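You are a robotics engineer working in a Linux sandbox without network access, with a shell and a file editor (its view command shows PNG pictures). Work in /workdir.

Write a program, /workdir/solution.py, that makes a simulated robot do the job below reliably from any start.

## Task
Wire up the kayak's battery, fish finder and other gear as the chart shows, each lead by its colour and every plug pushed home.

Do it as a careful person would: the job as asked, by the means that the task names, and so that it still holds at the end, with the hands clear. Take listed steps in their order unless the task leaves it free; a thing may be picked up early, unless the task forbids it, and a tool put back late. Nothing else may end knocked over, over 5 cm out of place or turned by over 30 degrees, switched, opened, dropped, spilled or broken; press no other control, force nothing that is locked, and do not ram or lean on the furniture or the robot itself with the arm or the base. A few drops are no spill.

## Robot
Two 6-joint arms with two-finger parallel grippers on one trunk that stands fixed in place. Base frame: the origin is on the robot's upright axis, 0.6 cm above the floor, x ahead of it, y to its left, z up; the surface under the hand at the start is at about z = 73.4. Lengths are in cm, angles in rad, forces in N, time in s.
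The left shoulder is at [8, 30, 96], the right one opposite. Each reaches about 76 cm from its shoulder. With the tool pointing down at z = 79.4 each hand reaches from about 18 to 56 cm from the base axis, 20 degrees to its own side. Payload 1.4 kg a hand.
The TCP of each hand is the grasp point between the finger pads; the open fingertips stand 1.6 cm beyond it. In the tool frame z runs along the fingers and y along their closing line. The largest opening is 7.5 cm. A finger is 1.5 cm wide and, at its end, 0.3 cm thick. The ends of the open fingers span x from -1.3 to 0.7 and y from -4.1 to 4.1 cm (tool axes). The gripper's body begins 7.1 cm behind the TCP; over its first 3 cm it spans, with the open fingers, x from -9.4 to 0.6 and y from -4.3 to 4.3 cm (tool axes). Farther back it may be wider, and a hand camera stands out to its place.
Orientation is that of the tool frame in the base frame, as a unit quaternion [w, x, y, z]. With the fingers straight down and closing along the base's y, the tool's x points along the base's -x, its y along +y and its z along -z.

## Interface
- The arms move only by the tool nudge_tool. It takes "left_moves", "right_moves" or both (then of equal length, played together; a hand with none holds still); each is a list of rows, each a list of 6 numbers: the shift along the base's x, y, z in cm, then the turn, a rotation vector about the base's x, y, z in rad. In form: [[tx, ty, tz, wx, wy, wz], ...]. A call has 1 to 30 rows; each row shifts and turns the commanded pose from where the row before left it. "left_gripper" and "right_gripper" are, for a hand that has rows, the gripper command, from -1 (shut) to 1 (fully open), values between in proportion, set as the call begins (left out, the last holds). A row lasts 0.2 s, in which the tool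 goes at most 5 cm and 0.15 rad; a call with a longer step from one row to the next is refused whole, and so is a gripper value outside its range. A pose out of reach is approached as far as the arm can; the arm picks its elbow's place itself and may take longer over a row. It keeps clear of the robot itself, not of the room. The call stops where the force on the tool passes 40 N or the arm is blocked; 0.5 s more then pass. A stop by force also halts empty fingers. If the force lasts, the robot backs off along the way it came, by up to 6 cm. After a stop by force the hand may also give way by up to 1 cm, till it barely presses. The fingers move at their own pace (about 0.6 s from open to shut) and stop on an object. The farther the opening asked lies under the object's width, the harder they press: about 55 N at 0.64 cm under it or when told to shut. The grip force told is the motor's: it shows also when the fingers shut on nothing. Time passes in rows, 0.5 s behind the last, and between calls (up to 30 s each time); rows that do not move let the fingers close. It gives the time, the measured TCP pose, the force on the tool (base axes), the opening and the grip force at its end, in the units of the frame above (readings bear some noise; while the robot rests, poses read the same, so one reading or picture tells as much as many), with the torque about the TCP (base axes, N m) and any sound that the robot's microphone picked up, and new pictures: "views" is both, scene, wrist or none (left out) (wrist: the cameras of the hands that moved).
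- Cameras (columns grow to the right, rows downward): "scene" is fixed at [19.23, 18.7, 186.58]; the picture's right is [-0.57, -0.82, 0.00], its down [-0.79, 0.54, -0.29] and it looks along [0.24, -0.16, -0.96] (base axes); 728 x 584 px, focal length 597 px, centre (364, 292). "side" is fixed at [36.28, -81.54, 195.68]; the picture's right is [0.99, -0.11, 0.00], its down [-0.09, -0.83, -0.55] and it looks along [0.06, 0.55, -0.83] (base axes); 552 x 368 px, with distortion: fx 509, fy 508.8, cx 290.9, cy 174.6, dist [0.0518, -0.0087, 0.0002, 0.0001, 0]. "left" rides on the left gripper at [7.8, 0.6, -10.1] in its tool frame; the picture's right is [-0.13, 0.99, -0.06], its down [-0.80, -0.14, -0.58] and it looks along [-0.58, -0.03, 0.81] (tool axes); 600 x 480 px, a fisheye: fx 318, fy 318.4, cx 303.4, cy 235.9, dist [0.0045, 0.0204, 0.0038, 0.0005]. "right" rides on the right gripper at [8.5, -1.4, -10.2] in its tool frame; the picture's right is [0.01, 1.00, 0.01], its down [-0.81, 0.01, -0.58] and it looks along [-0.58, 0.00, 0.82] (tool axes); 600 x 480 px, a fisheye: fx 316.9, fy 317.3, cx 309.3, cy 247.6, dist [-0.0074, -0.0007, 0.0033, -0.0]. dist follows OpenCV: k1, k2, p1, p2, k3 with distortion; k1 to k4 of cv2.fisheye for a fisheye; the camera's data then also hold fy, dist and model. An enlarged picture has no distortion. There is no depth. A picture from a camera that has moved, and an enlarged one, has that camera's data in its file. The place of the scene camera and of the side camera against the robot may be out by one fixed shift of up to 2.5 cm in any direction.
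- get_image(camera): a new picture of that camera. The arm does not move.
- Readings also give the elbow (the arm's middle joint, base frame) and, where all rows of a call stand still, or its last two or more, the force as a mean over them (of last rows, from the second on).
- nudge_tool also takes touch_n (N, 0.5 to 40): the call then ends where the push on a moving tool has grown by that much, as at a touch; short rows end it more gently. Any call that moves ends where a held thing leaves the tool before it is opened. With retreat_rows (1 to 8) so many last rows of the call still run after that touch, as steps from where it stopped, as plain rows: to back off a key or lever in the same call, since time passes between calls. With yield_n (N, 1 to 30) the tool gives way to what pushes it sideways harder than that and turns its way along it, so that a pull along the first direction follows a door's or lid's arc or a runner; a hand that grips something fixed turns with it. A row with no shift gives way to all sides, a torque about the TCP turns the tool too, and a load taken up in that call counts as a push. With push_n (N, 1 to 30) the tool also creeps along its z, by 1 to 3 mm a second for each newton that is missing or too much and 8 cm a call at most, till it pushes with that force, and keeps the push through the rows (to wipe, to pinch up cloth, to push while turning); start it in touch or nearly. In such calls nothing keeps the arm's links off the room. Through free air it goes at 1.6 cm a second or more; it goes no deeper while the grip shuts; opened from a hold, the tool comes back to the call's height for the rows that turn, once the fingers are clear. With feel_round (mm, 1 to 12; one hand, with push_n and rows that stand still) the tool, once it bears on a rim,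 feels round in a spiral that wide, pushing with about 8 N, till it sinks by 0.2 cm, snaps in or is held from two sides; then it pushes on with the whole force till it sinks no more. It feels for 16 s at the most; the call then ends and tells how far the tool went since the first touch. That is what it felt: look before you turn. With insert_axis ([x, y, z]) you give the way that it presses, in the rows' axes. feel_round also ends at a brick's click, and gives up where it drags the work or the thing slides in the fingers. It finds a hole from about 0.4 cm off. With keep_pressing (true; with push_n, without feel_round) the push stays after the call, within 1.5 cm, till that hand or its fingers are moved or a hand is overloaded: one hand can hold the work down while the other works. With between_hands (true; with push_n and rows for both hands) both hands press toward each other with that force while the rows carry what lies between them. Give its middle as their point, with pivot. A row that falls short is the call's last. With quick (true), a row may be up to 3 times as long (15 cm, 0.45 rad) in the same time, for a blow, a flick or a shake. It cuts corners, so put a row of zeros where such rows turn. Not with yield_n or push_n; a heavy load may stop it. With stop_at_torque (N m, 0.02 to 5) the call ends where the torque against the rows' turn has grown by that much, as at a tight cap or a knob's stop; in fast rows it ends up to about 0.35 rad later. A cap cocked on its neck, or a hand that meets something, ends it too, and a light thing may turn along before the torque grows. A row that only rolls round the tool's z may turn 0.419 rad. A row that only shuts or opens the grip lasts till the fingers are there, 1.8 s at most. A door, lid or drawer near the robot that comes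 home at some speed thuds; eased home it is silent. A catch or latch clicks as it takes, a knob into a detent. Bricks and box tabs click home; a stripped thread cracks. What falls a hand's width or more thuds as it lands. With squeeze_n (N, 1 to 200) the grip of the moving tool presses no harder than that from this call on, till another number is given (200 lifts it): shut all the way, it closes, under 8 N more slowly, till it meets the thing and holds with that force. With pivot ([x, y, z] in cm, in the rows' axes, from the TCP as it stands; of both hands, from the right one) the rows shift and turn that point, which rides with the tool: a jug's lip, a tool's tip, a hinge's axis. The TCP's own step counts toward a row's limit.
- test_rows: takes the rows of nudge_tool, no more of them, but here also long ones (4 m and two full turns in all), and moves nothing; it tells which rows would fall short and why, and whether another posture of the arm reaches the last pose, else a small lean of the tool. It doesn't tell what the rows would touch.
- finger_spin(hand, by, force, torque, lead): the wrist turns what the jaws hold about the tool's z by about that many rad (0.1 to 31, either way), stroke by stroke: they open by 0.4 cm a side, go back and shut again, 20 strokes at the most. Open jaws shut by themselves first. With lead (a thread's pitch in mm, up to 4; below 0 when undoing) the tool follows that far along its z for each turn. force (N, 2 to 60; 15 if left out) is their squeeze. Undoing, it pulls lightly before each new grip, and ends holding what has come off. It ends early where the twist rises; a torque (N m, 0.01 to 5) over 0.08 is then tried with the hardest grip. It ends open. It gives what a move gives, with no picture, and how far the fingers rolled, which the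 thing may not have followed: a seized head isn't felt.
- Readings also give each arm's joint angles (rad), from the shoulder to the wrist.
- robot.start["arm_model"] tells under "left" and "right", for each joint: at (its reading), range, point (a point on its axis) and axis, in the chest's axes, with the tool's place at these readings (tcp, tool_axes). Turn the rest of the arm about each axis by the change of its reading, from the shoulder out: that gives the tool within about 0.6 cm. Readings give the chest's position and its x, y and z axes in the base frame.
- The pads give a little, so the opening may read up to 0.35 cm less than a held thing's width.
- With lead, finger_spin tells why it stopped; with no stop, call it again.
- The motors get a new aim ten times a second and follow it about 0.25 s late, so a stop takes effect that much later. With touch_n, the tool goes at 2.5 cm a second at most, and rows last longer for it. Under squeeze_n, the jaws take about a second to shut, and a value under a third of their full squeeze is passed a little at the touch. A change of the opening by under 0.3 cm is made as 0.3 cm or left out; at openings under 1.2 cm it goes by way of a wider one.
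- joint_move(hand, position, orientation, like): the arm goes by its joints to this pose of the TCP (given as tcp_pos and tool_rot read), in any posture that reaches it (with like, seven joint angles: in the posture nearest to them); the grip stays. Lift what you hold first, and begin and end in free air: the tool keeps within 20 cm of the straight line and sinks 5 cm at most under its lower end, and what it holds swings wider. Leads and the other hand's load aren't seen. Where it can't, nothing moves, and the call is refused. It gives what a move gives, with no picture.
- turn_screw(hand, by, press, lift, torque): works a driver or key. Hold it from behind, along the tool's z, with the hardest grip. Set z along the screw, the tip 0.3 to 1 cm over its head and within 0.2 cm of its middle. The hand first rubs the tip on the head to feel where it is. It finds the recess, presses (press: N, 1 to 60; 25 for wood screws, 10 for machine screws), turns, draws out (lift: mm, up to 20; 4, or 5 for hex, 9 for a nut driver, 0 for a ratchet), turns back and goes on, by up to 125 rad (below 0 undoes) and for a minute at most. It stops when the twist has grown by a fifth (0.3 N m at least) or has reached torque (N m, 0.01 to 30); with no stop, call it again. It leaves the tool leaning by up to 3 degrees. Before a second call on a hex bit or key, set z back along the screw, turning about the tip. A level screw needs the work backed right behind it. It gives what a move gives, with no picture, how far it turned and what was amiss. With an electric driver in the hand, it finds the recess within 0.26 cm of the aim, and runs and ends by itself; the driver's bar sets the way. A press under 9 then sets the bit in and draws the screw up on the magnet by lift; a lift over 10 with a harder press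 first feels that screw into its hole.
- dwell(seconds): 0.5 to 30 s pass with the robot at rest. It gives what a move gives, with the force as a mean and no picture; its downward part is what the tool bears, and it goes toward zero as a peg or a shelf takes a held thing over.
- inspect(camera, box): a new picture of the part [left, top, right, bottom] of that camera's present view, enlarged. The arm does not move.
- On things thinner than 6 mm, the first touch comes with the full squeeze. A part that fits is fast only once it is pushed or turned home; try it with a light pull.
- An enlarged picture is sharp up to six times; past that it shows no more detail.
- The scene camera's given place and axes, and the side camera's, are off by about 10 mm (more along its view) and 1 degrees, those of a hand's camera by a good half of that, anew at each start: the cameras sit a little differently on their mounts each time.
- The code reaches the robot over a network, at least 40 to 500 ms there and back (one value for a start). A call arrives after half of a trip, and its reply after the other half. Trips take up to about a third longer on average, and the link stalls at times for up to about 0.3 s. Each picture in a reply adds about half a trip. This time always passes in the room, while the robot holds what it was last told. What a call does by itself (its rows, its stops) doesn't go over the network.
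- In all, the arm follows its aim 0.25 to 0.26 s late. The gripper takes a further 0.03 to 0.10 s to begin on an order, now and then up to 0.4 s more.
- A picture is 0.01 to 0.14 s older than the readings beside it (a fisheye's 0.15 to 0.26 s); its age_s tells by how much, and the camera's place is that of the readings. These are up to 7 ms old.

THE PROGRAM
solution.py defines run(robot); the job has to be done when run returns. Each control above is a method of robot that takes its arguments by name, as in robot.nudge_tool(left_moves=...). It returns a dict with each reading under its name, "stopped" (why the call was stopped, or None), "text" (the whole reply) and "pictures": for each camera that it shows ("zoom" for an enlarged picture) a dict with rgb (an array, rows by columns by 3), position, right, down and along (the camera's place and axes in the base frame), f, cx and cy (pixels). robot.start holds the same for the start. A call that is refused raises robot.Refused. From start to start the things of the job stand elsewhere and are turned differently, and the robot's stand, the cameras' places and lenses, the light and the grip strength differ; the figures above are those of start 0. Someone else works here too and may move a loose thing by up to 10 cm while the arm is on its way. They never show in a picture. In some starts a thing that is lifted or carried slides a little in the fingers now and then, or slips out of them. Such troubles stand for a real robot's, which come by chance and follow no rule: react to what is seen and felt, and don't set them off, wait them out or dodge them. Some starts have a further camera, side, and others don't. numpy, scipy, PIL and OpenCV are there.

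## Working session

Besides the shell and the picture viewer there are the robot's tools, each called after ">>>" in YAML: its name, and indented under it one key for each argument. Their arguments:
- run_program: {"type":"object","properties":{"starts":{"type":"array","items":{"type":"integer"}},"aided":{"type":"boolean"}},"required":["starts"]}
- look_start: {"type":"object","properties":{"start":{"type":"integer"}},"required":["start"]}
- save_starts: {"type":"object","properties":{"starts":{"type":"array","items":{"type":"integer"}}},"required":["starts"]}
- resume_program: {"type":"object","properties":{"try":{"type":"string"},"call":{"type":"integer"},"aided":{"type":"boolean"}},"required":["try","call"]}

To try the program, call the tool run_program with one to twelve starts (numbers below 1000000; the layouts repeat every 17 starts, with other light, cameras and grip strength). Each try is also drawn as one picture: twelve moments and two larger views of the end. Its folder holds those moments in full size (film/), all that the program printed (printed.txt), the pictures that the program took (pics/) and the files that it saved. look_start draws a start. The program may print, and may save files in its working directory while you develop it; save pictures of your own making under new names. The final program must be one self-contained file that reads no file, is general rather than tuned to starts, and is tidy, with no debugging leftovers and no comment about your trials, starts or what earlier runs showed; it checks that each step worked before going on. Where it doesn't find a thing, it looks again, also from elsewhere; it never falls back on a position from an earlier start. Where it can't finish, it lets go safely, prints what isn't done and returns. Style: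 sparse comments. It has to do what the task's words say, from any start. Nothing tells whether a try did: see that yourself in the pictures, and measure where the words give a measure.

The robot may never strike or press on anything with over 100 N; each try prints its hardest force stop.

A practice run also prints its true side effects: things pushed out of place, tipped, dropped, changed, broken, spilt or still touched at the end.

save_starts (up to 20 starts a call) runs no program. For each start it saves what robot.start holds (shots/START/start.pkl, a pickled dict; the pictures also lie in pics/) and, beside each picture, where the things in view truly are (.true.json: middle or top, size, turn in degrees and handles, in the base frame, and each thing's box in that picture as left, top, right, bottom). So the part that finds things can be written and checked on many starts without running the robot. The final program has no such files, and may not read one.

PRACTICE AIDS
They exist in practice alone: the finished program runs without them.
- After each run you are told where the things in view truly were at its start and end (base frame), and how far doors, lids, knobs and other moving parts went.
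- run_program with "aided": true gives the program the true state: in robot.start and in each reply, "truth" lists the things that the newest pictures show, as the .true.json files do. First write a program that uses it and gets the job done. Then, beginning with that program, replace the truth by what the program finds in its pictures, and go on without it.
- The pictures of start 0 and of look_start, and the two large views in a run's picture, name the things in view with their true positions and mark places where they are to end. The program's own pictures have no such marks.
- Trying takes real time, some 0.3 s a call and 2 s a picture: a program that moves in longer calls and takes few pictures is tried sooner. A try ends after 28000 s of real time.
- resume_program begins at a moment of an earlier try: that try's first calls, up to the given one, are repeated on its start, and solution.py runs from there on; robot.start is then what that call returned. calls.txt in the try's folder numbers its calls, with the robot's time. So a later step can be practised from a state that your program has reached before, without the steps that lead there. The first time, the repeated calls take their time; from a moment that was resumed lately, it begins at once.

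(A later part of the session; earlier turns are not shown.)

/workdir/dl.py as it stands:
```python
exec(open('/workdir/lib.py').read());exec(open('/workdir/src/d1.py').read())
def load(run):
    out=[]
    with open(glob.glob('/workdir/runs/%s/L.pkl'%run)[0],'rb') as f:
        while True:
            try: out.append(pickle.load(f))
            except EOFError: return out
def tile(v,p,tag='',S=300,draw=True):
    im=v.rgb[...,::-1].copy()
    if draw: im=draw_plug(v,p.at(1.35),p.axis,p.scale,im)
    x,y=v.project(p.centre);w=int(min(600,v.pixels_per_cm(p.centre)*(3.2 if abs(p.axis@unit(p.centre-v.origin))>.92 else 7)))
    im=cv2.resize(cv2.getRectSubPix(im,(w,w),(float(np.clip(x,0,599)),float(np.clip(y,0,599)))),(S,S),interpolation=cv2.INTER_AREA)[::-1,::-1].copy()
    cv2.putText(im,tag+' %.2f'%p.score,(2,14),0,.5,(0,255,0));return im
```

```bash
cd /workdir && ls && cat src/p6*.py && cat tmp/g.py && cat build.sh
```

```text
__pycache__
build.sh
dec.py
dl.py
ed.py
fits.py
lg.py
lg.sh
lib.py
lk.py
mk.py
mont.py
pics
runs
shots
solution.py
sq.py
src
src_021
src_022
src_028
src_031
src_032
src_037
src_old
start0
tmp

# ---------------------------------------------------------------- planning

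PAD = np.array([0.05, 0, 1.17])  # where a plug lies between the fingertips, in the tool frame
LIFT = 5.5


class Grasp:
    """A way to take a plug or a cable: how far along it, with what lean and roll, and whether from its front."""

    def __init__(self, arm, along, lean, roll=0, reverse=False):
        self.arm, self.along, self.lean, self.roll, self.reverse = arm, along, lean, roll, reverse

    def pose(self, plug):
        yaw = yaw_of(plug.axis) + 180 * self.reverse
        lean = self.lean + min(0, rise_of(plug.axis)) * (self.lean > 40)
        axes = turn(heading(yaw) * np.radians(self.roll)) @ tool_pose(0, yaw, lean)[:3, :3]
        pose = frame(plug.at(self.along) - axes @ PAD, axes)
        lowest = min(plug.centre[2], plug.at(self.along)[2]) - 0.62 * plug.scale
        rise = turn(heading(yaw) * np.radians(self.roll)) @ UP
        return shifted(pose, rise / rise[2] * (lowest - place(pose, FINGERTIPS)[:, 2].min()))

    def held(self, plug):
        return plug.moved(np.linalg.inv(self.pose(plug)))


def pose_holding(held, plug, roll=0, tilt=0):
    """The tool's pose that puts a held plug in another's place, rolled about its axis and tilted about its tip."""
    def axes(axis, side):
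        side = unit(side - axis * (side @ axis))
        return np.c_[axis, side, np.cross(axis, side)]

    side = turn(plug.axis * np.radians(roll)) @ np.cross(UP, plug.axis)
    turned = turn(-side * np.radians(tilt)) @ axes(plug.axis, side) @ axes(held.axis, np.array([0, 1.0, 0])).T
    return frame(plug.at(PLUG_TIP) - turned @ held.at(PLUG_TIP), turned)


def crowding(clutter, plug, along):
    """The cost of other leads lying on a plug or cable, or where the fingers come down beside it."""
    side = unit(np.cross(UP, plug.axis))
    swept = plug.at(along + np.linspace(-0.5, 0.5, 3))[:, None] + np.linspace(-1.4, 1.4, 9)[:, None] * side
    nose = plug.at(np.linspace(0, 2.2, 5) * plug.radius / Plug.radius)
    beside, ahead = (clutter.room(points, plug.colour).min() for points in (swept, nose))
    return 80 * max(0, 0.4 - beside) + 40 * max(0, 0.4 - ahead)


def opening_for(clutter, piece, along):
    """An opening with which the fingertips come down on the bare bench beside a plug or cable."""
    def room(opening):
        tips = piece.at(along + np.linspace(-0.5, 0.5, 3))[:, None] + np.outer([1, -1], side) * (opening / 2 + 0.15)
        return min(0.3, clutter.room(tips, piece.colour).min())

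    side = unit(np.cross(UP, piece.axis))
    openings = (1.5, OPENING, 1.0) if isinstance(piece, Stretch) else (OPENING, 1.8)
    return max(openings, key=room) if max(map(room, openings)) > 0 else openings[1]


class Planner:
    """Chooses poses and paths that the arms can reach without touching anything."""

    def __init__(self, board, arms):
        self.board, self.arms = board, arms

    def cost(self, arm, poses, least=0.25):
        """How cramped a run of poses is for an arm; infinite if it cannot take them."""
        joints, cost = None, 0
        for pose in poses:
            joints = arm.joints_for(pose, joints)
            room = -1 if joints is None else arm_clearance(self.board, arm, joints)
            if room < least:
                return np.inf
            slack = min(np.min(joints - arm.limits[0]), np.min(arm.limits[1] - joints))
            cost = max(cost, 4 * max(0, 1 - room) + 12 * max(0, 0.25 - slack) + abs(joints[5]) + abs(joints[0]))
        return cost

    def taking(self, grasp, plug):
        pose = grasp.pose(plug)
        return self.cost(grasp.arm, [shifted(pose, UP * rise) for rise in (0, 2, 4, LIFT)]) + abs(grasp.roll) / 4

    def plugging(self, arm, held, port):
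        """The cost of plugging in a held plug, and the hand's best roll and tilt for it."""
        best = np.inf, 0, 0
        for extra, roll, tilt in sorted((abs(roll) / 6 + tilt * 0.9, roll, tilt)
                                        for roll in (0, -15, 15) for tilt in (0, 2, 4, 6, 9)):
            if extra + 1.5 < best[0]:
                seats = [self.board.seated_plug(port, held.colour, gap) for gap in (0, 4)]
                cost = self.cost(arm, [pose_holding(held, seat, roll, tilt) for seat in seats], least=0.1)
                best = min(best, (cost + extra, roll, tilt))
        return best

    def direct(self, plug, port, arms):
        """The cost of taking a plug and plugging it in with the same grip, and the best grasp for that."""
        best = np.inf, None
        for arm in arms:
            grasps = [Grasp(arm, -0.6, lean, roll) for lean in (48, 45, 42) for roll in (0, -12, 12)]
            costs = [self.taking(grasp, plug) + (48 - grasp.lean) / 3 for grasp in grasps]
            if min(costs) < best[0]:
                grasp = grasps[np.argmin(costs)]
                cost = min(costs) + self.plugging(arm, grasp.held(plug), port)[0]
                best = (cost, grasp) if cost < best[0] else best
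        return best

    def pressing(self, port, force):
        """The best grip on a plug in its port to push it so hard: (arm, the plug in the tool frame, roll)."""
        plug, best = self.board.seated_plug(port, port.colour), (np.inf, None)
        for arm, lean, roll in itertools.product(self.arms, (62, 58, 54, 49), (0, -15, 15, -30, 30, -42, 42)):
            held = Grasp(arm, -0.6, lean).held(plug)
            pose = pose_holding(held, plug, roll)
            cost = self.cost(arm, [pose, shifted(pose, UP * 3 - port.inward * 1.5)], least=0.1)
            if cost < np.inf:
                strength = arm.loading(arm.joints_for(pose), held.at(PLUG_TIP), port.inward)[1]
                cost += abs(roll) / 8 + 2 * max(0, force - strength) + norm(arm.pose[:3, 3] - plug.centre) / 3
                best = (cost, (arm, held, roll)) if cost < best[0] else best
        if not best[1]:
            raise Trouble(f'the plug in {port} cannot be reached')
        return best[1]

    def any_grasp(self, piece):
        """The cost of taking a plug or cable only to move it, and the best grasp for that."""
        best = np.inf, None
        for roll, reverse, lean, arm in itertools.product((0, -11, 11, -20, 20), (False, True), (15, 0, 35, 46), self.arms):
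            grasp = Grasp(arm, 0, lean, roll, reverse)
            if abs(roll) / 4 + 2 < best[0]:
                cost = self.taking(grasp, piece) + abs(lean - 15) / 20 + 3 * (lean > 40)
                best = (cost, grasp) if cost < best[0] else best
        return best

    def moves(self, end, port, k, piece, clutter):
        """Ways to move a lead by a piece at its cable's k-th point: (cost, its places, the plug then), best first."""
        board, plug, far, root = self.board, end.plug, end.cable[-1], self.board.root(end.colour)
        length, way, bend = (values.ravel() for values in np.meshgrid(
            [3, 5, 8, 12, 17], np.radians(np.arange(0, 360, 20)), np.radians([0, -20, 20, -45, 45, -80, 80])))
        shifts = length[:, None] * np.c_[np.cos(way), np.sin(way), 0 * way]
        goals = piece.centre + shifts
        pivot = end.cable[min(k + 32, len(end.cable) - 1)]
        old, new = piece.centre - pivot, goals - pivot
        swing = np.arctan2(np.cross(old, new)[:, 2], new @ old)
        twist = 1.2 * swing + bend

        def carried(point, angle, part=1.0):
            offset, angle = (point - piece.centre) * [1, 1, 0], angle[:, None] * part
            return point + shifts * part + offset * (np.cos(angle) - 1) + np.cross(UP, offset) * np.sin(angle)

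        centres = dragged = carried(plug.centre, twist)
        axes = carried(plug.at(1), twist) - centres
        if k > 8:  # from afar a plug may turn with the hand or be dragged after it
            leader, dragged = end.cable[k - 6], plug.centre
            for part in np.linspace(0.1, 1, 10):
                ahead = carried(leader, twist, part)
                dragged = ahead + unit(dragged - ahead) * norm(plug.centre - leader)
        doubt = np.clip(k - 2, 0, 20) / 10
        cost = (0.15 + 0.2 * doubt + crowding(clutter, piece, 0) / 60) * length
        cost += (4 + 8 * doubt) * np.abs(bend) + 2 * np.abs(swing)
        slack = norm(old) - (new @ unit(old) + norm(new)) / 2
        cost += 1.2 * (slack - 5).clip(0)
        if root is not None:
            rest = TRACE_STEP * (len(end.cable) - k) + max(0, norm(far - root) - 3)
            leash = max(norm(piece.centre - root), 0.85 * rest * (norm(far - root) < 12))
            cost += 20 * (norm(goals - root) - leash).clip(0)
        else:
            pushed = far + np.outer(slack.clip(0), unit(far - end.cable[-8]))
            swung = far + (carried(far, twist) - far) * np.clip((40 + k - len(end.cable)) / 25, 0, 1)
            cost += sum(4 * (board.beyond(points) - board.beyond(far)).clip(0) for points in (pushed, swung))
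            cost += 3 * (3 - board.clearance(pushed)).clip(0) * (slack > 1)
        for points in (centres, dragged):
            room = np.min([clutter.room(points + axes * along, end.colour) for along in (-2, 0, 2)], 0)
            cost += 2 * (3.5 - room).clip(0) + 1.2 * (7 - board.clearance(points)).clip(0)
        nearer = (shifts @ unit(plug.centre - end.cable[max(k, 0)])).clip(0)
        shoved = plug.centre + np.outer(nearer, plug.axis - 0.5 * board.inward) if k > 8 else centres
        outcomes = [centres, dragged, shoved, goals, *(carried(plug.centre, swing * part) for part in (0.5, 2.2))]
        cost += sum(1.5 * board.beyond(points - 1.5 * board.inward) ** 1.5 for points in outcomes)
        cost += 4 * (2 - clutter.room(goals, end.colour)).clip(0) + 16 * (np.abs(board.turn_due(end, port) - twist) - 1.8).clip(0)
        cost += sum(1.5 * (clutter.room(piece.centre + shifts * part, end.colour) < 1.3) for part in (0.3, 0.5, 0.7))
        for i in np.argsort(cost)[:200]:
            places = [type(piece)(end.colour, piece.centre + shifts[i] * part + UP * LIFT,
                                  turn(UP * twist[i] * part) @ piece.axis, piece.scale) for part in (0.5, 1)]
            yield (cost[i], places[int(abs(twist[i]) < 1.5):],
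                   Plug(end.colour, board.at_height((centres[i] + dragged[i]) / 2, 0.75), axes[i] * [1, 1, 0], plug.scale))

    def shift(self, end, port, clutter, setbacks):
        """The best way to bring a plug where it can be taken for a port: (grasp, piece to take, its places)."""
        holds = [(k, end.stretch(k)) for k in (2, 5, *range(8, len(end.cable) - 3, 4), len(end.cable) - 3)]
        best = np.inf, None
        for k, piece in [(-3, end.plug)] * bool(end.plug.score) + holds:
            over = self.board.beyond(piece.centre) - (2.5 if k > 0 else 4.5)
            base = (0.35 + 0.5 * min(3, self.board.beyond(end.plug.centre))) * max(k, 0) + 15 * max(0, over)
            base += crowding(clutter, piece, 0) * (1 if k > 0 else 0.4) + 12 * setbacks(piece)
            base += 25 * (k > max(5, len(end.cable) - 13))
            cost, grasp = self.any_grasp(piece) if base + 5 < best[0] and over < 2 else (np.inf, None)
            for rank, (extra, places, plug) in enumerate(self.moves(end, port, k, piece, clutter) if grasp else []):
                extra += base + cost
                if extra >= best[0] or rank >= 14 and best[1]:
                    break
                poses = [grasp.pose(stop) for stop in [piece] + places]
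                extra += 0.3 * self.cost(grasp.arm, poses + [shifted(poses[-1], -UP * LIFT)])
                if extra + 2 < best[0]:
                    extra += 0.4 * min(35, self.direct(plug, port, self.arms)[0])
                    best = (extra, (grasp, piece, places)) if extra < best[0] else best
        if not best[1]:
            raise Trouble(f'the {end.colour} lead cannot be moved')
        return best[1]

    def haul(self, end, clutter, setbacks):
        """The best way to hoist a lead that hangs from its port and swing it over the bench: (grasp, piece, its places)."""
        board = self.board
        port, other = sorted(board.ports_for(end.colour), key=lambda port: not port.colour)
        root, outward = board.root(end.colour), yaw_of(-board.inward)
        best = np.inf, None
        for k, way, swing, share in itertools.product(range(2, len(end.cable) - 12, 2), (1, -1), (68, 55), (0.8, 0.5)):
            piece = end.stretch(k)
            leash, tail = 0.9 * norm(piece.centre - root), TRACE_STEP * k + 2
            rise = min(share * leash, 0.7 * tail)

            def at(bearing, up, yaw):
                return Stretch(end.colour, root + heading(bearing) * np.sqrt(leash ** 2 - up ** 2) + UP * up, heading(yaw), piece.scale)

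            places = [at(yaw_of(piece.centre - root), up, yaw_of(piece.axis)) for up in (rise / 2, rise)]
            places += [at(outward + way * swing, up, outward + way * (swing + 25)) for up in (rise, rise / 2, 0)]
            laid = places[-1].at(np.linspace(0, tail, 8))
            base = (0.7 * k + crowding(clutter, piece, 0) + 4 * setbacks(piece) + 20 * max(0, board.beyond(piece.centre) - 2)
                    + (68 - swing) / 4 + 8 * (0.8 - share) + 4 * board.beyond(laid).max()
                    + np.sum(clutter.room(laid, end.colour) < 1.5) + 6 * ((other.centre - port.centre) @ places[-1].axis < 0))
            for arm, reverse, lean in itertools.product(self.arms, (True, False), (15, 0, -15)):
                grasp = Grasp(arm, 0, lean, 0, reverse)
                if base + 1 < best[0] and board.beyond(piece.centre) < 3.5:
                    cost = base + self.cost(arm, [grasp.pose(stop) for stop in [piece] + places])
                    best = (cost, (grasp, piece, places)) if cost < best[0] else best
        if not best[1]:
            raise Trouble(f'the {end.colour} lead cannot be brought back from the edge')
        return best[1]

    def route(self, arm, goal, held=None):
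        """A joint path to a pose: straight if that is clear, else by way of poses farther from the gear."""
        end = arm.joints_for(goal)
        if end is None:
            raise Trouble('a pose is out of reach')
        start = arm.pose
        wanted = min(1.5, *(arm_clearance(self.board, arm, joints, held) - 0.15 for joints in (arm.joints, end)))
        lowest = min(place(pose, HAND)[:, 2].min() for pose in (start, goal)) - 1
        detours = [(0, 0), (0, 3), (0, 7), (2, 11)] if held else [(0, 0), (4, 0), (4, 4), (10, 0), (10, 6), (18, 4), (2, 9)]
        for legs in sorted(itertools.product(detours, repeat=2), key=np.sum):
            stops = [shifted(pose, UP * up - self.board.inward * back)
                     for pose, (up, back) in zip((start, goal), legs) if up or back]
            path = [arm.joints]
            for stop in stops + [goal]:
                joints = arm.joints_for(stop)
                if joints is None:
                    break
                leg = straight_path(arm, path[-1], stop, 2.5) or joint_path(arm, path[-1], joints)
                if any(arm_clearance(self.board, arm, joints, held) < wanted
                       or place(arm.pose_at(joints), HAND)[:, 2].min() < lowest for joints in leg):
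                    break
                path += leg
            else:
                return path[1:]
        raise Trouble('there is no clear way')

    def overhead(self, arm, piece):
        """A pose from which an arm's camera looks down on a plug or cable, if it can be helped not along it."""
        bearing = yaw_of(piece.centre - arm.points[0])
        for most, lean, height, swing in itertools.product((0.6, 1), (0, -12, 12, 25, 40), (9, 13, 17), (0, -40, 40, -80, 80)):
            ahead = heading(bearing + swing) * (2 - height * np.tan(np.radians(lean)))
            pose = tool_pose(piece.centre + ahead + UP * height, bearing + swing, lean)
            sight = unit(piece.centre - place(pose, arm.camera[:3, 3]))
            if abs(sight @ piece.axis) < most and self.cost(arm, [pose], least=1.5) < np.inf:
                return pose
        raise Trouble('a lead cannot be looked at')

    def lookout(self, arm, aside):
        """A pose high over the bench's front, from which the camera sees from the bench's edge to the ports."""
        along = np.cross(UP, self.board.inward)
        ports = self.board.middle + along * (aside * arm.side - self.board.middle[1]) / along[1]
        edge = self.board.at_height(ports - [28, 0, 0], 0)
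        for lean in range(30, -1, -2):
            pose = tool_pose([np.clip(ports[0] - 26, 23, 32), aside * arm.side, ports[2] + 21], 0, lean)
            local = place(np.linalg.inv(pose @ arm.camera), edge)
            if abs(local[1]) < 0.9 * local[2]:
                break
        return pose

exec(open('dl.py').read())
for run,n in (('037_start101',202),('037_start101',250),('032_start84',363)):
    r=[r for r in load(run) if r[0]=='fit' and n<r[1]<n+12][-1]
    D=pickle.load(open('runs/%s/S%d.pkl'%(run,n),'rb'));job=Job.__new__(Job);job.__dict__.update(D['job']);b=job.board;P=job.planner;P.arms=D['arms'];a=P.arms[1]
    port=b.ports['stern light','LIGHT'];plug=r[-1];c,g=P.direct(plug,port,[a]);held=g.held(plug)
    a.joints=a.joints_for(shifted(g.pose(plug),UP*LIFT))
    goal=shifted(job.before_port(a,held,port,3),np.cross(port.inward,UP)*-1.4+UP*2.3)
    print(fmt(plug),c,fmt(g),a.joints,a.joints_for(goal))
    p=straight_path(a,a.joints,goal,2.5);print(p is None,np.round([arm_clearance(b,a,j,held) for j in [a.joints]+(p or joint_path(a,a.joints,a.joints_for(goal)))],1))
    try: print(len(P.route(a,goal,held)))
    except Trouble as e: print(e)
#!/bin/sh
cd /workdir; cat src/p[0-9]*.py src/dev_base.py $(for x in "$@"; do echo src/$x.py; done) > solution.py; python3 -m py_compile solution.py
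```

```bash
cd /workdir && cat src/p7*.py; wc src/p*.py
```

```text
# ---------------------------------------------------------------- the job

ORDER = ['green', 'blue', 'white', 'red', 'yellow']  # inner loops first; each second plug then falls clear of the loops
MOST_STEPS = 90
TRIAL_OFFSETS = [(0, 0), (0, 0), (0, 0.2), (0, 0), (0, -0.2), (0.2, 0), (0, 0), (-0.2, 0)]  # across and up

# Poses for the first look round, left hand then right: x, outwards, z, yaw outwards, lean.
SURVEY = [((31, 30, 93, 0, 15),) * 2, ((31, 34, 90, 40, 35),) * 2, ((32, 44, 88, -35, 40),) * 2,
          ((33, 22, 85, 0, 45),) * 2, ((33, 45, 97, 10, 10), (32, 2, 86, -10, 42)),
          ((35, 40, 99, -50, 50), (33, 5, 97, -35, 20)), ((33, 25, 100, 0, 40),) * 2,
          ((33, 5, 97, -35, 20), (35, 40, 99, -50, 50)), ((32, 2, 86, -10, 42), (33, 45, 97, 10, 10))]


class Job:
    def __init__(self, robot):
        self.rig = Rig(robot)
        self.board = self.planner = None
        self.load = None  # the arm that carries something, what it carries, and the pose it was lifted to
        self.setbacks = []

    # ---- looking

    def views_from(self, paths, **options):
        self.rig.glide(paths, **options)
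        return [self.rig.look(arm) for arm in paths]

    def survey(self):
        """Looks round to calibrate the arms and to find the ports; from other places again if need be."""
        rig = self.rig
        views = [View(rig.robot.start['pictures'][arm.name], arm) for arm in rig.arms]
        for ahead, out, up in ((0, 0, 0), (1, 4, 1), (-3, 8, 2)):
            for stop in SURVEY:
                poses = [tool_pose([x + ahead, (y + out) * arm.side, z + up], yaw * arm.side, lean)
                         for arm, (x, y, z, yaw, lean) in zip(rig.arms, stop)]
                with suppress(Trouble):
                    views += self.views_from({arm: straight_path(arm, arm.joints, pose) or [arm.joints]
                                              for arm, pose in zip(rig.arms, poses)})
            row = port_row(find_rings(views[-30:])) if min(calibrate(rig.arms, views[-30:])) > 150 else None
            if row is not None:
                self.board = Board(row)
                self.planner = Planner(self.board, rig.arms)
                return
        raise Trouble('the ten ports were not found')

    def look_out(self, aside):
        goals = {arm: self.planner.lookout(arm, aside) for arm in self.rig.arms}
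        for arm, goal in goals.items():
            if arm.pose[1, 3] * arm.side < 12:
                self.rig.glide({arm: self.planner.route(arm, goal)})
        views = self.views_from({arm: self.planner.route(arm, goal) for arm, goal in goals.items()})
        self.board.follow_battery(views)
        return Scene(self.board, views)

    def examine(self, arm, piece):
        """Looks down on a plug or cable from close by. Gives the view, the piece as it shows, and what lies round it."""
        self.travel(arm, self.planner.overhead(arm, piece), opening=OPENING)
        view = self.rig.zoom(arm, piece.centre, 6)
        clutter = Clutter([view], level_grid(piece.centre, (6, 6), 0.06))
        if isinstance(piece, Stretch):
            seen = clutter.fit_stretch(piece)
        else:
            guesses = [piece] + self.board.loose_plugs(view, piece.colour, level_grid(piece.centre, (6, 6), 0.125))[:1]
            fits = [fit_plug([view], guess, UP, [0.5, 0.5, 0.25, 0.15, 0.12], reaches)
                    for guess in guesses for reaches in ([0.3, 0.15, 0.07], [0.2, 0.12, 0.07])]
            best = max(fits, key=lambda fit: fit.score)
            guesses = [Plug(best.colour, best.centre, turn(UP * swing) @ best.axis, best.scale) for swing in (-0.2, 0.2)]
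            fits += [fit_plug([view], guess, UP, [0.3, 0.3, 0.15, 0.06, 0.06], [0.12, 0.07])
                     for guess in guesses if best.score < 0.75]
            for fit in fits:
                fit.score *= body_colour(view, fit) == piece.colour
            seen = max(fits, key=lambda fit: fit.score)
        if seen.score < 0.55:
            self.setbacks.append(('find', piece))
            raise Trouble(f'the {piece.colour} lead is not where it was seen')
        return view, seen, clutter

    def gauge(self, arm, held, port):
        """One close picture of the held plug and the port."""
        self.check_grip(arm, held)
        centre = place(arm.pose, held.centre)
        return self.rig.zoom(arm, (centre + port.centre) / 2, 2.2 + norm(np.cross(centre - port.centre, port.inward)) / 2)

    # ---- moving

    def travel(self, arm, goal, held=None, **options):
        other = self.rig.other(arm)
        if min(place(goal, HAND)[:, 1] * arm.side) < 4 and other.pose[1, 3] * other.side < 36:
            aside = tool_pose([24, 44 * other.side, self.board.middle[2] + 21], 40 * other.side, 10)
            self.rig.glide({other: self.planner.route(other, aside)})
        self.rig.glide({arm: self.planner.route(arm, goal, held)}, **options)

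    def take(self, grasp, view, piece, clutter):
        """Picks a plug or a cable up. Gives it in the tool frame."""
        rig, arm = self.rig, grasp.arm
        thin = isinstance(piece, Stretch)
        self.travel(arm, shifted(grasp.pose(piece), UP * LIFT), opening=opening_for(clutter, piece, grasp.along))
        near = rig.zoom(arm, piece.centre, 4)
        if thin:
            closer = Clutter([near], level_grid(piece.centre, (4, 4), 0.06)).fit_stretch(piece)
        else:
            closer = fit_plug([view, near], piece, UP, [0.15, 0.15, 0.3, 0.05, 0.1], [0.2, 0.1, 0.06])
        if self.planner.taking(grasp, closer) == np.inf:
            closer.axis = piece.axis
        piece = closer if closer.score > 0.3 else piece
        pose = grasp.pose(piece)
        for rise in (1.8, 0.8, 0, 0):
            rig.line(arm, shifted(pose, UP * rise), pace=0.8)
            miss = place(arm.pose, PAD) - place(pose, PAD)
            if miss[2] > rise + 1.3 or abs(miss @ piece.axis) < 0.15 and miss[2] < 0.12:
                break
        if miss[2] > (0.7 if thin else 0.3 if grasp.lean > 40 else 0.5):
            raise Trouble(f'the fingers do not get down beside the {piece.colour} lead')
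        rig.grip(arm, 0)
        held = piece.moved(np.linalg.inv(arm.pose))
        held.centre[1], held.axis = 0, unit(held.axis * [1, 0, 1])
        self.check_grip(arm, held)
        self.load = arm, held, shifted(pose, UP * LIFT)
        rig.line(arm, shifted(pose, UP * LIFT), pace=1.2)
        self.check_grip(arm, held)
        return held

    def check_grip(self, arm, held):
        width = 2 * held.radius * held.scale
        if not max(0.08, width - 0.45) < arm.opening < max(0.95, width + 0.05):
            raise Trouble(f'the fingers do not hold the {held.colour} lead as they should')

    def lay_down(self, arm):
        """Lowers the hand to the bench, lets go and rises."""
        rig, pose = self.rig, arm.pose
        camera = self.board.height(place(pose, arm.camera[:3, 3])) - 1.8
        drop = min(camera, self.board.height(place(pose, FINGERTIPS)).min() - 0.4)
        self.load = None
        if drop > 0.4:
            rig.line(arm, shifted(pose, -UP * drop), pace=1)
        rig.grip(arm, OPENING)
        rig.line(arm, shifted(pose, UP * (LIFT - drop)), pace=1.2)

    # ---- plugging in

    def before_port(self, arm, held, port, gap):
        """The tool's pose with the held plug's tip so far in front of the port."""
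        cost, *angles = self.planner.plugging(arm, held, port)
        if cost == np.inf:
            raise Trouble(f'the {held.colour} plug sits badly in the fingers')
        return pose_holding(held, self.board.seated_plug(port, held.colour, PIN * held.scale + gap), *angles)

    def line_up(self, arm, held, port, side):
        """Holds a plug beside its port, then before it, and measures both. Gives the plug in the tool frame."""
        board, right = self.board, np.cross(port.inward, UP)
        before, share = self.before_port(arm, held, port, 3), 0.3
        for aside in (1.4, 3, -3):
            self.travel(arm, shifted(before, (right * aside * side + UP * 2.3) * board.scale), held)
            if port.device == 'battery' and board.follow_battery([self.rig.look(arm)]):
                raise Trouble('the battery has moved')
            view = self.gauge(arm, held, port)
            ring = sight_ring(view, port.centre, port.inward, RING_RADIUS * board.scale)
            if ring and ring[1] > share:
                port.centre, share = ring
            if share > 0.5:
                break
        if share <= 0.3:
            raise Trouble(f'the port {port} is not seen')
        self.rig.line(arm, self.before_port(arm, held, port, 2.4), pace=1.1)
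        held = fit_held([view, self.gauge(arm, held, port)], held)
        if held.score < 0.6:
            raise Trouble(f'the {held.colour} plug has slipped in the fingers')
        return held

    def plug_in(self, arm, held, port, side):
        for _ in range(3):
            across, up = TRIAL_OFFSETS[port.misses % len(TRIAL_OFFSETS)]
            port.misses += 1
            held = self.line_up(arm, held, port, side)
            aim = shifted(self.before_port(arm, held, port, -0.15), np.cross(port.inward, UP) * across + UP * (up - 0.03))
            thrust = Thrust(self.rig, arm, aim, held.at(PLUG_TIP), port.inward)
            self.listen()
            entered = thrust.touch() and thrust.drive(22, rocking=True) > 0.1
            port.home = self.rig.heard('snap')
            if port.home or entered or not thrust.withdraw():
                port.colour, port.misses, port.presses = held.colour, 0, 6
                return self.release(arm, port)
        raise Trouble(f'the {held.colour} plug does not go into {port}')

    def release(self, arm, port):
        """Lets the arm go slack, and lets go of a plug in its port."""
        self.load = None
        self.rig.follow({arm: [arm.joints + arm.droop]})
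        self.rig.grip(arm, OPENING)
        if self.rig.heard('snap') or port.home:
            port.home, port.presses = True, 0
        self.rig.line(arm, shifted(arm.pose, UP * 3 - port.inward * 1.5), pace=0.8)

    def press_home(self, port):
        """Takes a plug that sits in its port with a lower hand, which can push harder, and pushes it home."""
        rig = self.rig
        port.presses -= 1
        force = 31 if port.presses > 4 or port.home or port.device == 'battery' else 35
        arm, held, roll = self.planner.pressing(port, force)
        pose = pose_holding(held, self.board.seated_plug(port, port.colour, 0.1 if port.home else 0.4), roll)
        self.travel(arm, shifted(pose, UP * 3 - port.inward), opening=OPENING)
        for rise in (1.6, 0.6, 0):
            rig.line(arm, shifted(pose, UP * rise), pace=0.8)
        self.listen()
        rig.grip(arm, 0)
        if arm.opening < 0.8:
            port.colour, port.home, port.presses = None, False, 0
        else:
            Thrust(rig, arm, pose, held.at(PLUG_TIP), port.inward).drive(force, rocking=not port.home)
        self.release(arm, port)

    def listen(self):
        """A snap that no push made may be a plug coming out: then all are to be pressed again."""
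        if self.rig.heard('snap'):
            for port in self.board.ports.values():
                port.presses = max(port.presses, bool(port.colour))

    def let_go(self):
        """Puts back what a hand carries, opens the fingers and raises the hands off the bench."""
        if self.load:
            arm, held, pose = self.load
            with suppress(Trouble):
                if arm.opening > 0.08:
                    with suppress(Trouble):
                        self.travel(arm, pose, held)
                    self.lay_down(arm)
            self.load = None
        for arm in self.rig.arms:
            with suppress(Trouble):
                if arm.opening < OPENING - 0.25:
                    self.rig.grip(arm, OPENING)
                if self.board.height(arm.pose[:3, 3]) < 6:
                    self.rig.line(arm, shifted(arm.pose, UP * 4))

    # ---- the steps

    def connect(self, end, port, arm):
        """Takes a plug and plugs it in."""
        view, plug, clutter = self.examine(arm, end.plug)
        grasp = self.planner.direct(plug, port, [arm])[1]
        if not grasp or crowding(clutter, plug, grasp.along) > 17 * (1 + self.tried('shift', end.plug)):
            raise Trouble(f'the {end.colour} plug cannot be taken as it lies')
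        held = self.take(grasp, view, plug, clutter)
        self.plug_in(arm, held, port, np.sign((end.cable[-1] - port.centre) @ np.cross(port.inward, UP)))

    def shift(self, end, port, clutter):
        """Moves a lead so that its plug lies better."""
        def setbacks(piece):
            return self.tried('hold', piece)

        if len(self.open_ports(end.colour)) == 1 and self.board.beyond(end.plug.centre) > 4.5:
            grasp, piece, places = self.planner.haul(end, clutter, setbacks)
        else:
            grasp, piece, places = self.planner.shift(end, port, clutter, setbacks)
        self.setbacks.append(('hold', piece))
        bearable = crowding(clutter, piece, 0) + 16 * self.tried('shift', end.plug)
        view, piece, clutter = self.examine(grasp.arm, piece)
        if crowding(clutter, piece, 0) > bearable or self.planner.taking(grasp, piece) == np.inf:
            raise Trouble(f'the {end.colour} lead cannot be taken there')
        held = self.take(grasp, view, piece, clutter)
        for stop in places:
            self.travel(grasp.arm, grasp.pose(stop), held)
        self.lay_down(grasp.arm)

    # ---- the whole

    def open_ports(self, colour):
        return [port for port in self.board.ports_for(colour) if not port.colour]

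    def tried(self, step, piece):
        """How often a step was tried on a piece where it lies now."""
        return sum(step == other_step and piece.colour == other.colour and norm(piece.centre - other.centre) < 1.6
                   for other_step, other in self.setbacks)

    def steps(self, colour):
        return sum(step in ('connect', 'shift') and piece.colour == colour for step, piece in self.setbacks)

    def lead_rank(self, colour, ends):
        """How late a lead should be wired. One that is begun or may slide off goes first, one that gives trouble waits."""
        hanging = any(self.board.beyond(end.plug.centre) > 5 for end in ends if end.colour == colour)
        urgency = 5 if len(self.open_ports(colour)) == 1 else 10 * hanging
        return ORDER.index(colour) - urgency + 2 * max(0, self.steps(colour) - 8)

    def end_rank(self, end, port, ends):
        """How little it suits to put this plug into this port next, by how the rest of the lead will then lie."""
        board = self.board
        rank = 2 * port.misses - 4 * min(6, board.beyond(end.plug.centre)) + 5 * (not end.plug.score)
        ports = self.open_ports(end.colour)
        if len(ports) == 1:
            return rank
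        far = next((other.plug for other in ends if other.colour == end.colour and other is not end),
                   Plug(end.colour, end.cable[-1], end.cable[-1] - end.cable[-7], board.scale))
        crossed = (far.centre - end.plug.centre) @ unit(port.centre - ports[port is ports[0]].centre)
        length, span = board.lead_length(end.colour) - 2, far.centre - port.centre
        slack = max(0, 0.85 * length - norm(span))
        pushed = far.at(slack) - 0.3 * board.inward * slack
        bulge = max(0, length ** 2 - span @ span) / max(1, length + span @ board.inward) * 0.42
        risk = 2 * board.beyond(pushed) + 4 * board.beyond(port.centre - board.inward * bulge)
        risk += 8 * np.clip(3 - board.clearance(far.at(np.array([0, slack / 2]))).min(), 0, 2)
        landing = port.centre[1] + np.sign(span[1]) * (length - 7)
        looped = any(other.colour and abs(other.centre[1] - landing) < 6 for other in board.ports.values())
        return rank + max(0, crossed) + 0.25 * slack + risk + 6 * looped

    def endangered(self, end):
        """Whether an end lies so near the bench's edge or a device that it is worth moving before all else."""
        brink = self.board.beyond(end.plug.centre)
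        tries = min(4, brink) if 1 < brink < 11 else 3 * (self.board.clearance(end.plug.centre) < 2.6)
        return self.tried('shift', end.plug) < tries and self.steps(end.colour) < 10

    def choose(self, scene):
        """The end to deal with next, its port, and a grasp if it is to be plugged in as it lies."""
        ends = [end for colour in CHART if self.open_ports(colour)
                for end in scene.loose_ends(colour, lambda plug: self.tried('find', plug) > (plug.score > 0.65))]
        if not ends:
            raise Trouble('no loose lead is seen')
        for end in sorted(ends, key=lambda end: -self.board.beyond(end.plug.centre)):
            ports = self.open_ports(end.colour)
            if len(ports) == 2 and self.endangered(end):
                return end, min(ports, key=lambda port: self.end_rank(end, port, ends)), None
        colour = min((end.colour for end in ends), key=lambda colour: self.lead_rank(colour, ends))
        choices = []
        for end, port in itertools.product([end for end in ends if end.colour == colour], self.open_ports(colour)):
            rank = self.end_rank(end, port, ends)
            choices.append((rank + 22 + 7 * self.tried('shift', end.plug), end, port, None))
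            if (end.plug.score or not self.board.beyond(end.plug.centre)) and abs(self.board.turn_due(end, port)) < np.pi:
                effort, grasp = self.planner.direct(end.plug, port, self.rig.arms)
                effort += 2 * crowding(scene.clutter, end.plug, -0.6) + 36 * self.tried('connect', end.plug)
                choices.append((rank + effort / 2, end, port, grasp))
        return min(choices, key=lambda choice: choice[0])[1:]

    def review(self, scene):
        """Has the fingers check each port whose state the pictures doubt a second time."""
        for colour in CHART:
            for port in self.board.ports_for(colour):
                if (port.colour or port.misses) and scene.shows_seated(port, colour) == (not port.colour):
                    port.doubts += 1
                    if port.doubts in (2, 6, 12):
                        port.colour, port.presses = colour, 2

    def wire(self):
        ports = self.board.ports.values()
        calm = 0
        for aside in itertools.islice(itertools.cycle((22, 18, 26)), MOST_STEPS):
            try:
                self.listen()
                due = [port for port in ports if port.presses]
                calm = calm + 1 if all(port.colour for port in ports) and not due else 0
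                if calm > 2:
                    return
                if due:
                    self.press_home(due[0])
                    continue
                scene = self.look_out(aside)
                self.review(scene)
                if not calm and not any(port.presses for port in ports):
                    end, port, grasp = self.choose(scene)
                    self.setbacks.append(('connect' if grasp else 'shift', end.plug))
                    if grasp:
                        self.connect(end, port, grasp.arm)
                    else:
                        self.shift(end, port, scene.clutter)
            except Trouble as trouble:
                print(f'Looking again, as {trouble}.')
                self.let_go()
        with suppress(Trouble):
            self.look_out(22)

    def report(self):
        undone = [f'the {colour} plug ' + (f'was not heard to snap home in {port}' if port.colour else f'is not in {port}')
                  for colour in CHART for port in self.board.ports_for(colour) if not port.home]
        print('Not done: ' + '; '.join(undone) + '.' if undone else 'All ten plugs are home.')


def run(robot):
    job = Job(robot)
    try:
        job.survey()
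    except Trouble as trouble:
        print(f'Not done: nothing is wired, as {trouble}.')
        return
    job.wire()
    job.let_go()
    job.report()
   429   2359  20619 src/p1_core.py
   201   1110   9723 src/p2_rig.py
   105    645   5087 src/p3_ports.py
   262   1764  14481 src/p4_plugs.py
   264   1704  13972 src/p5_board.py
   280   2251  16658 src/p6_plan.py
   382   2314  20017 src/p7_job.py
  1923  12147 100557 total
```

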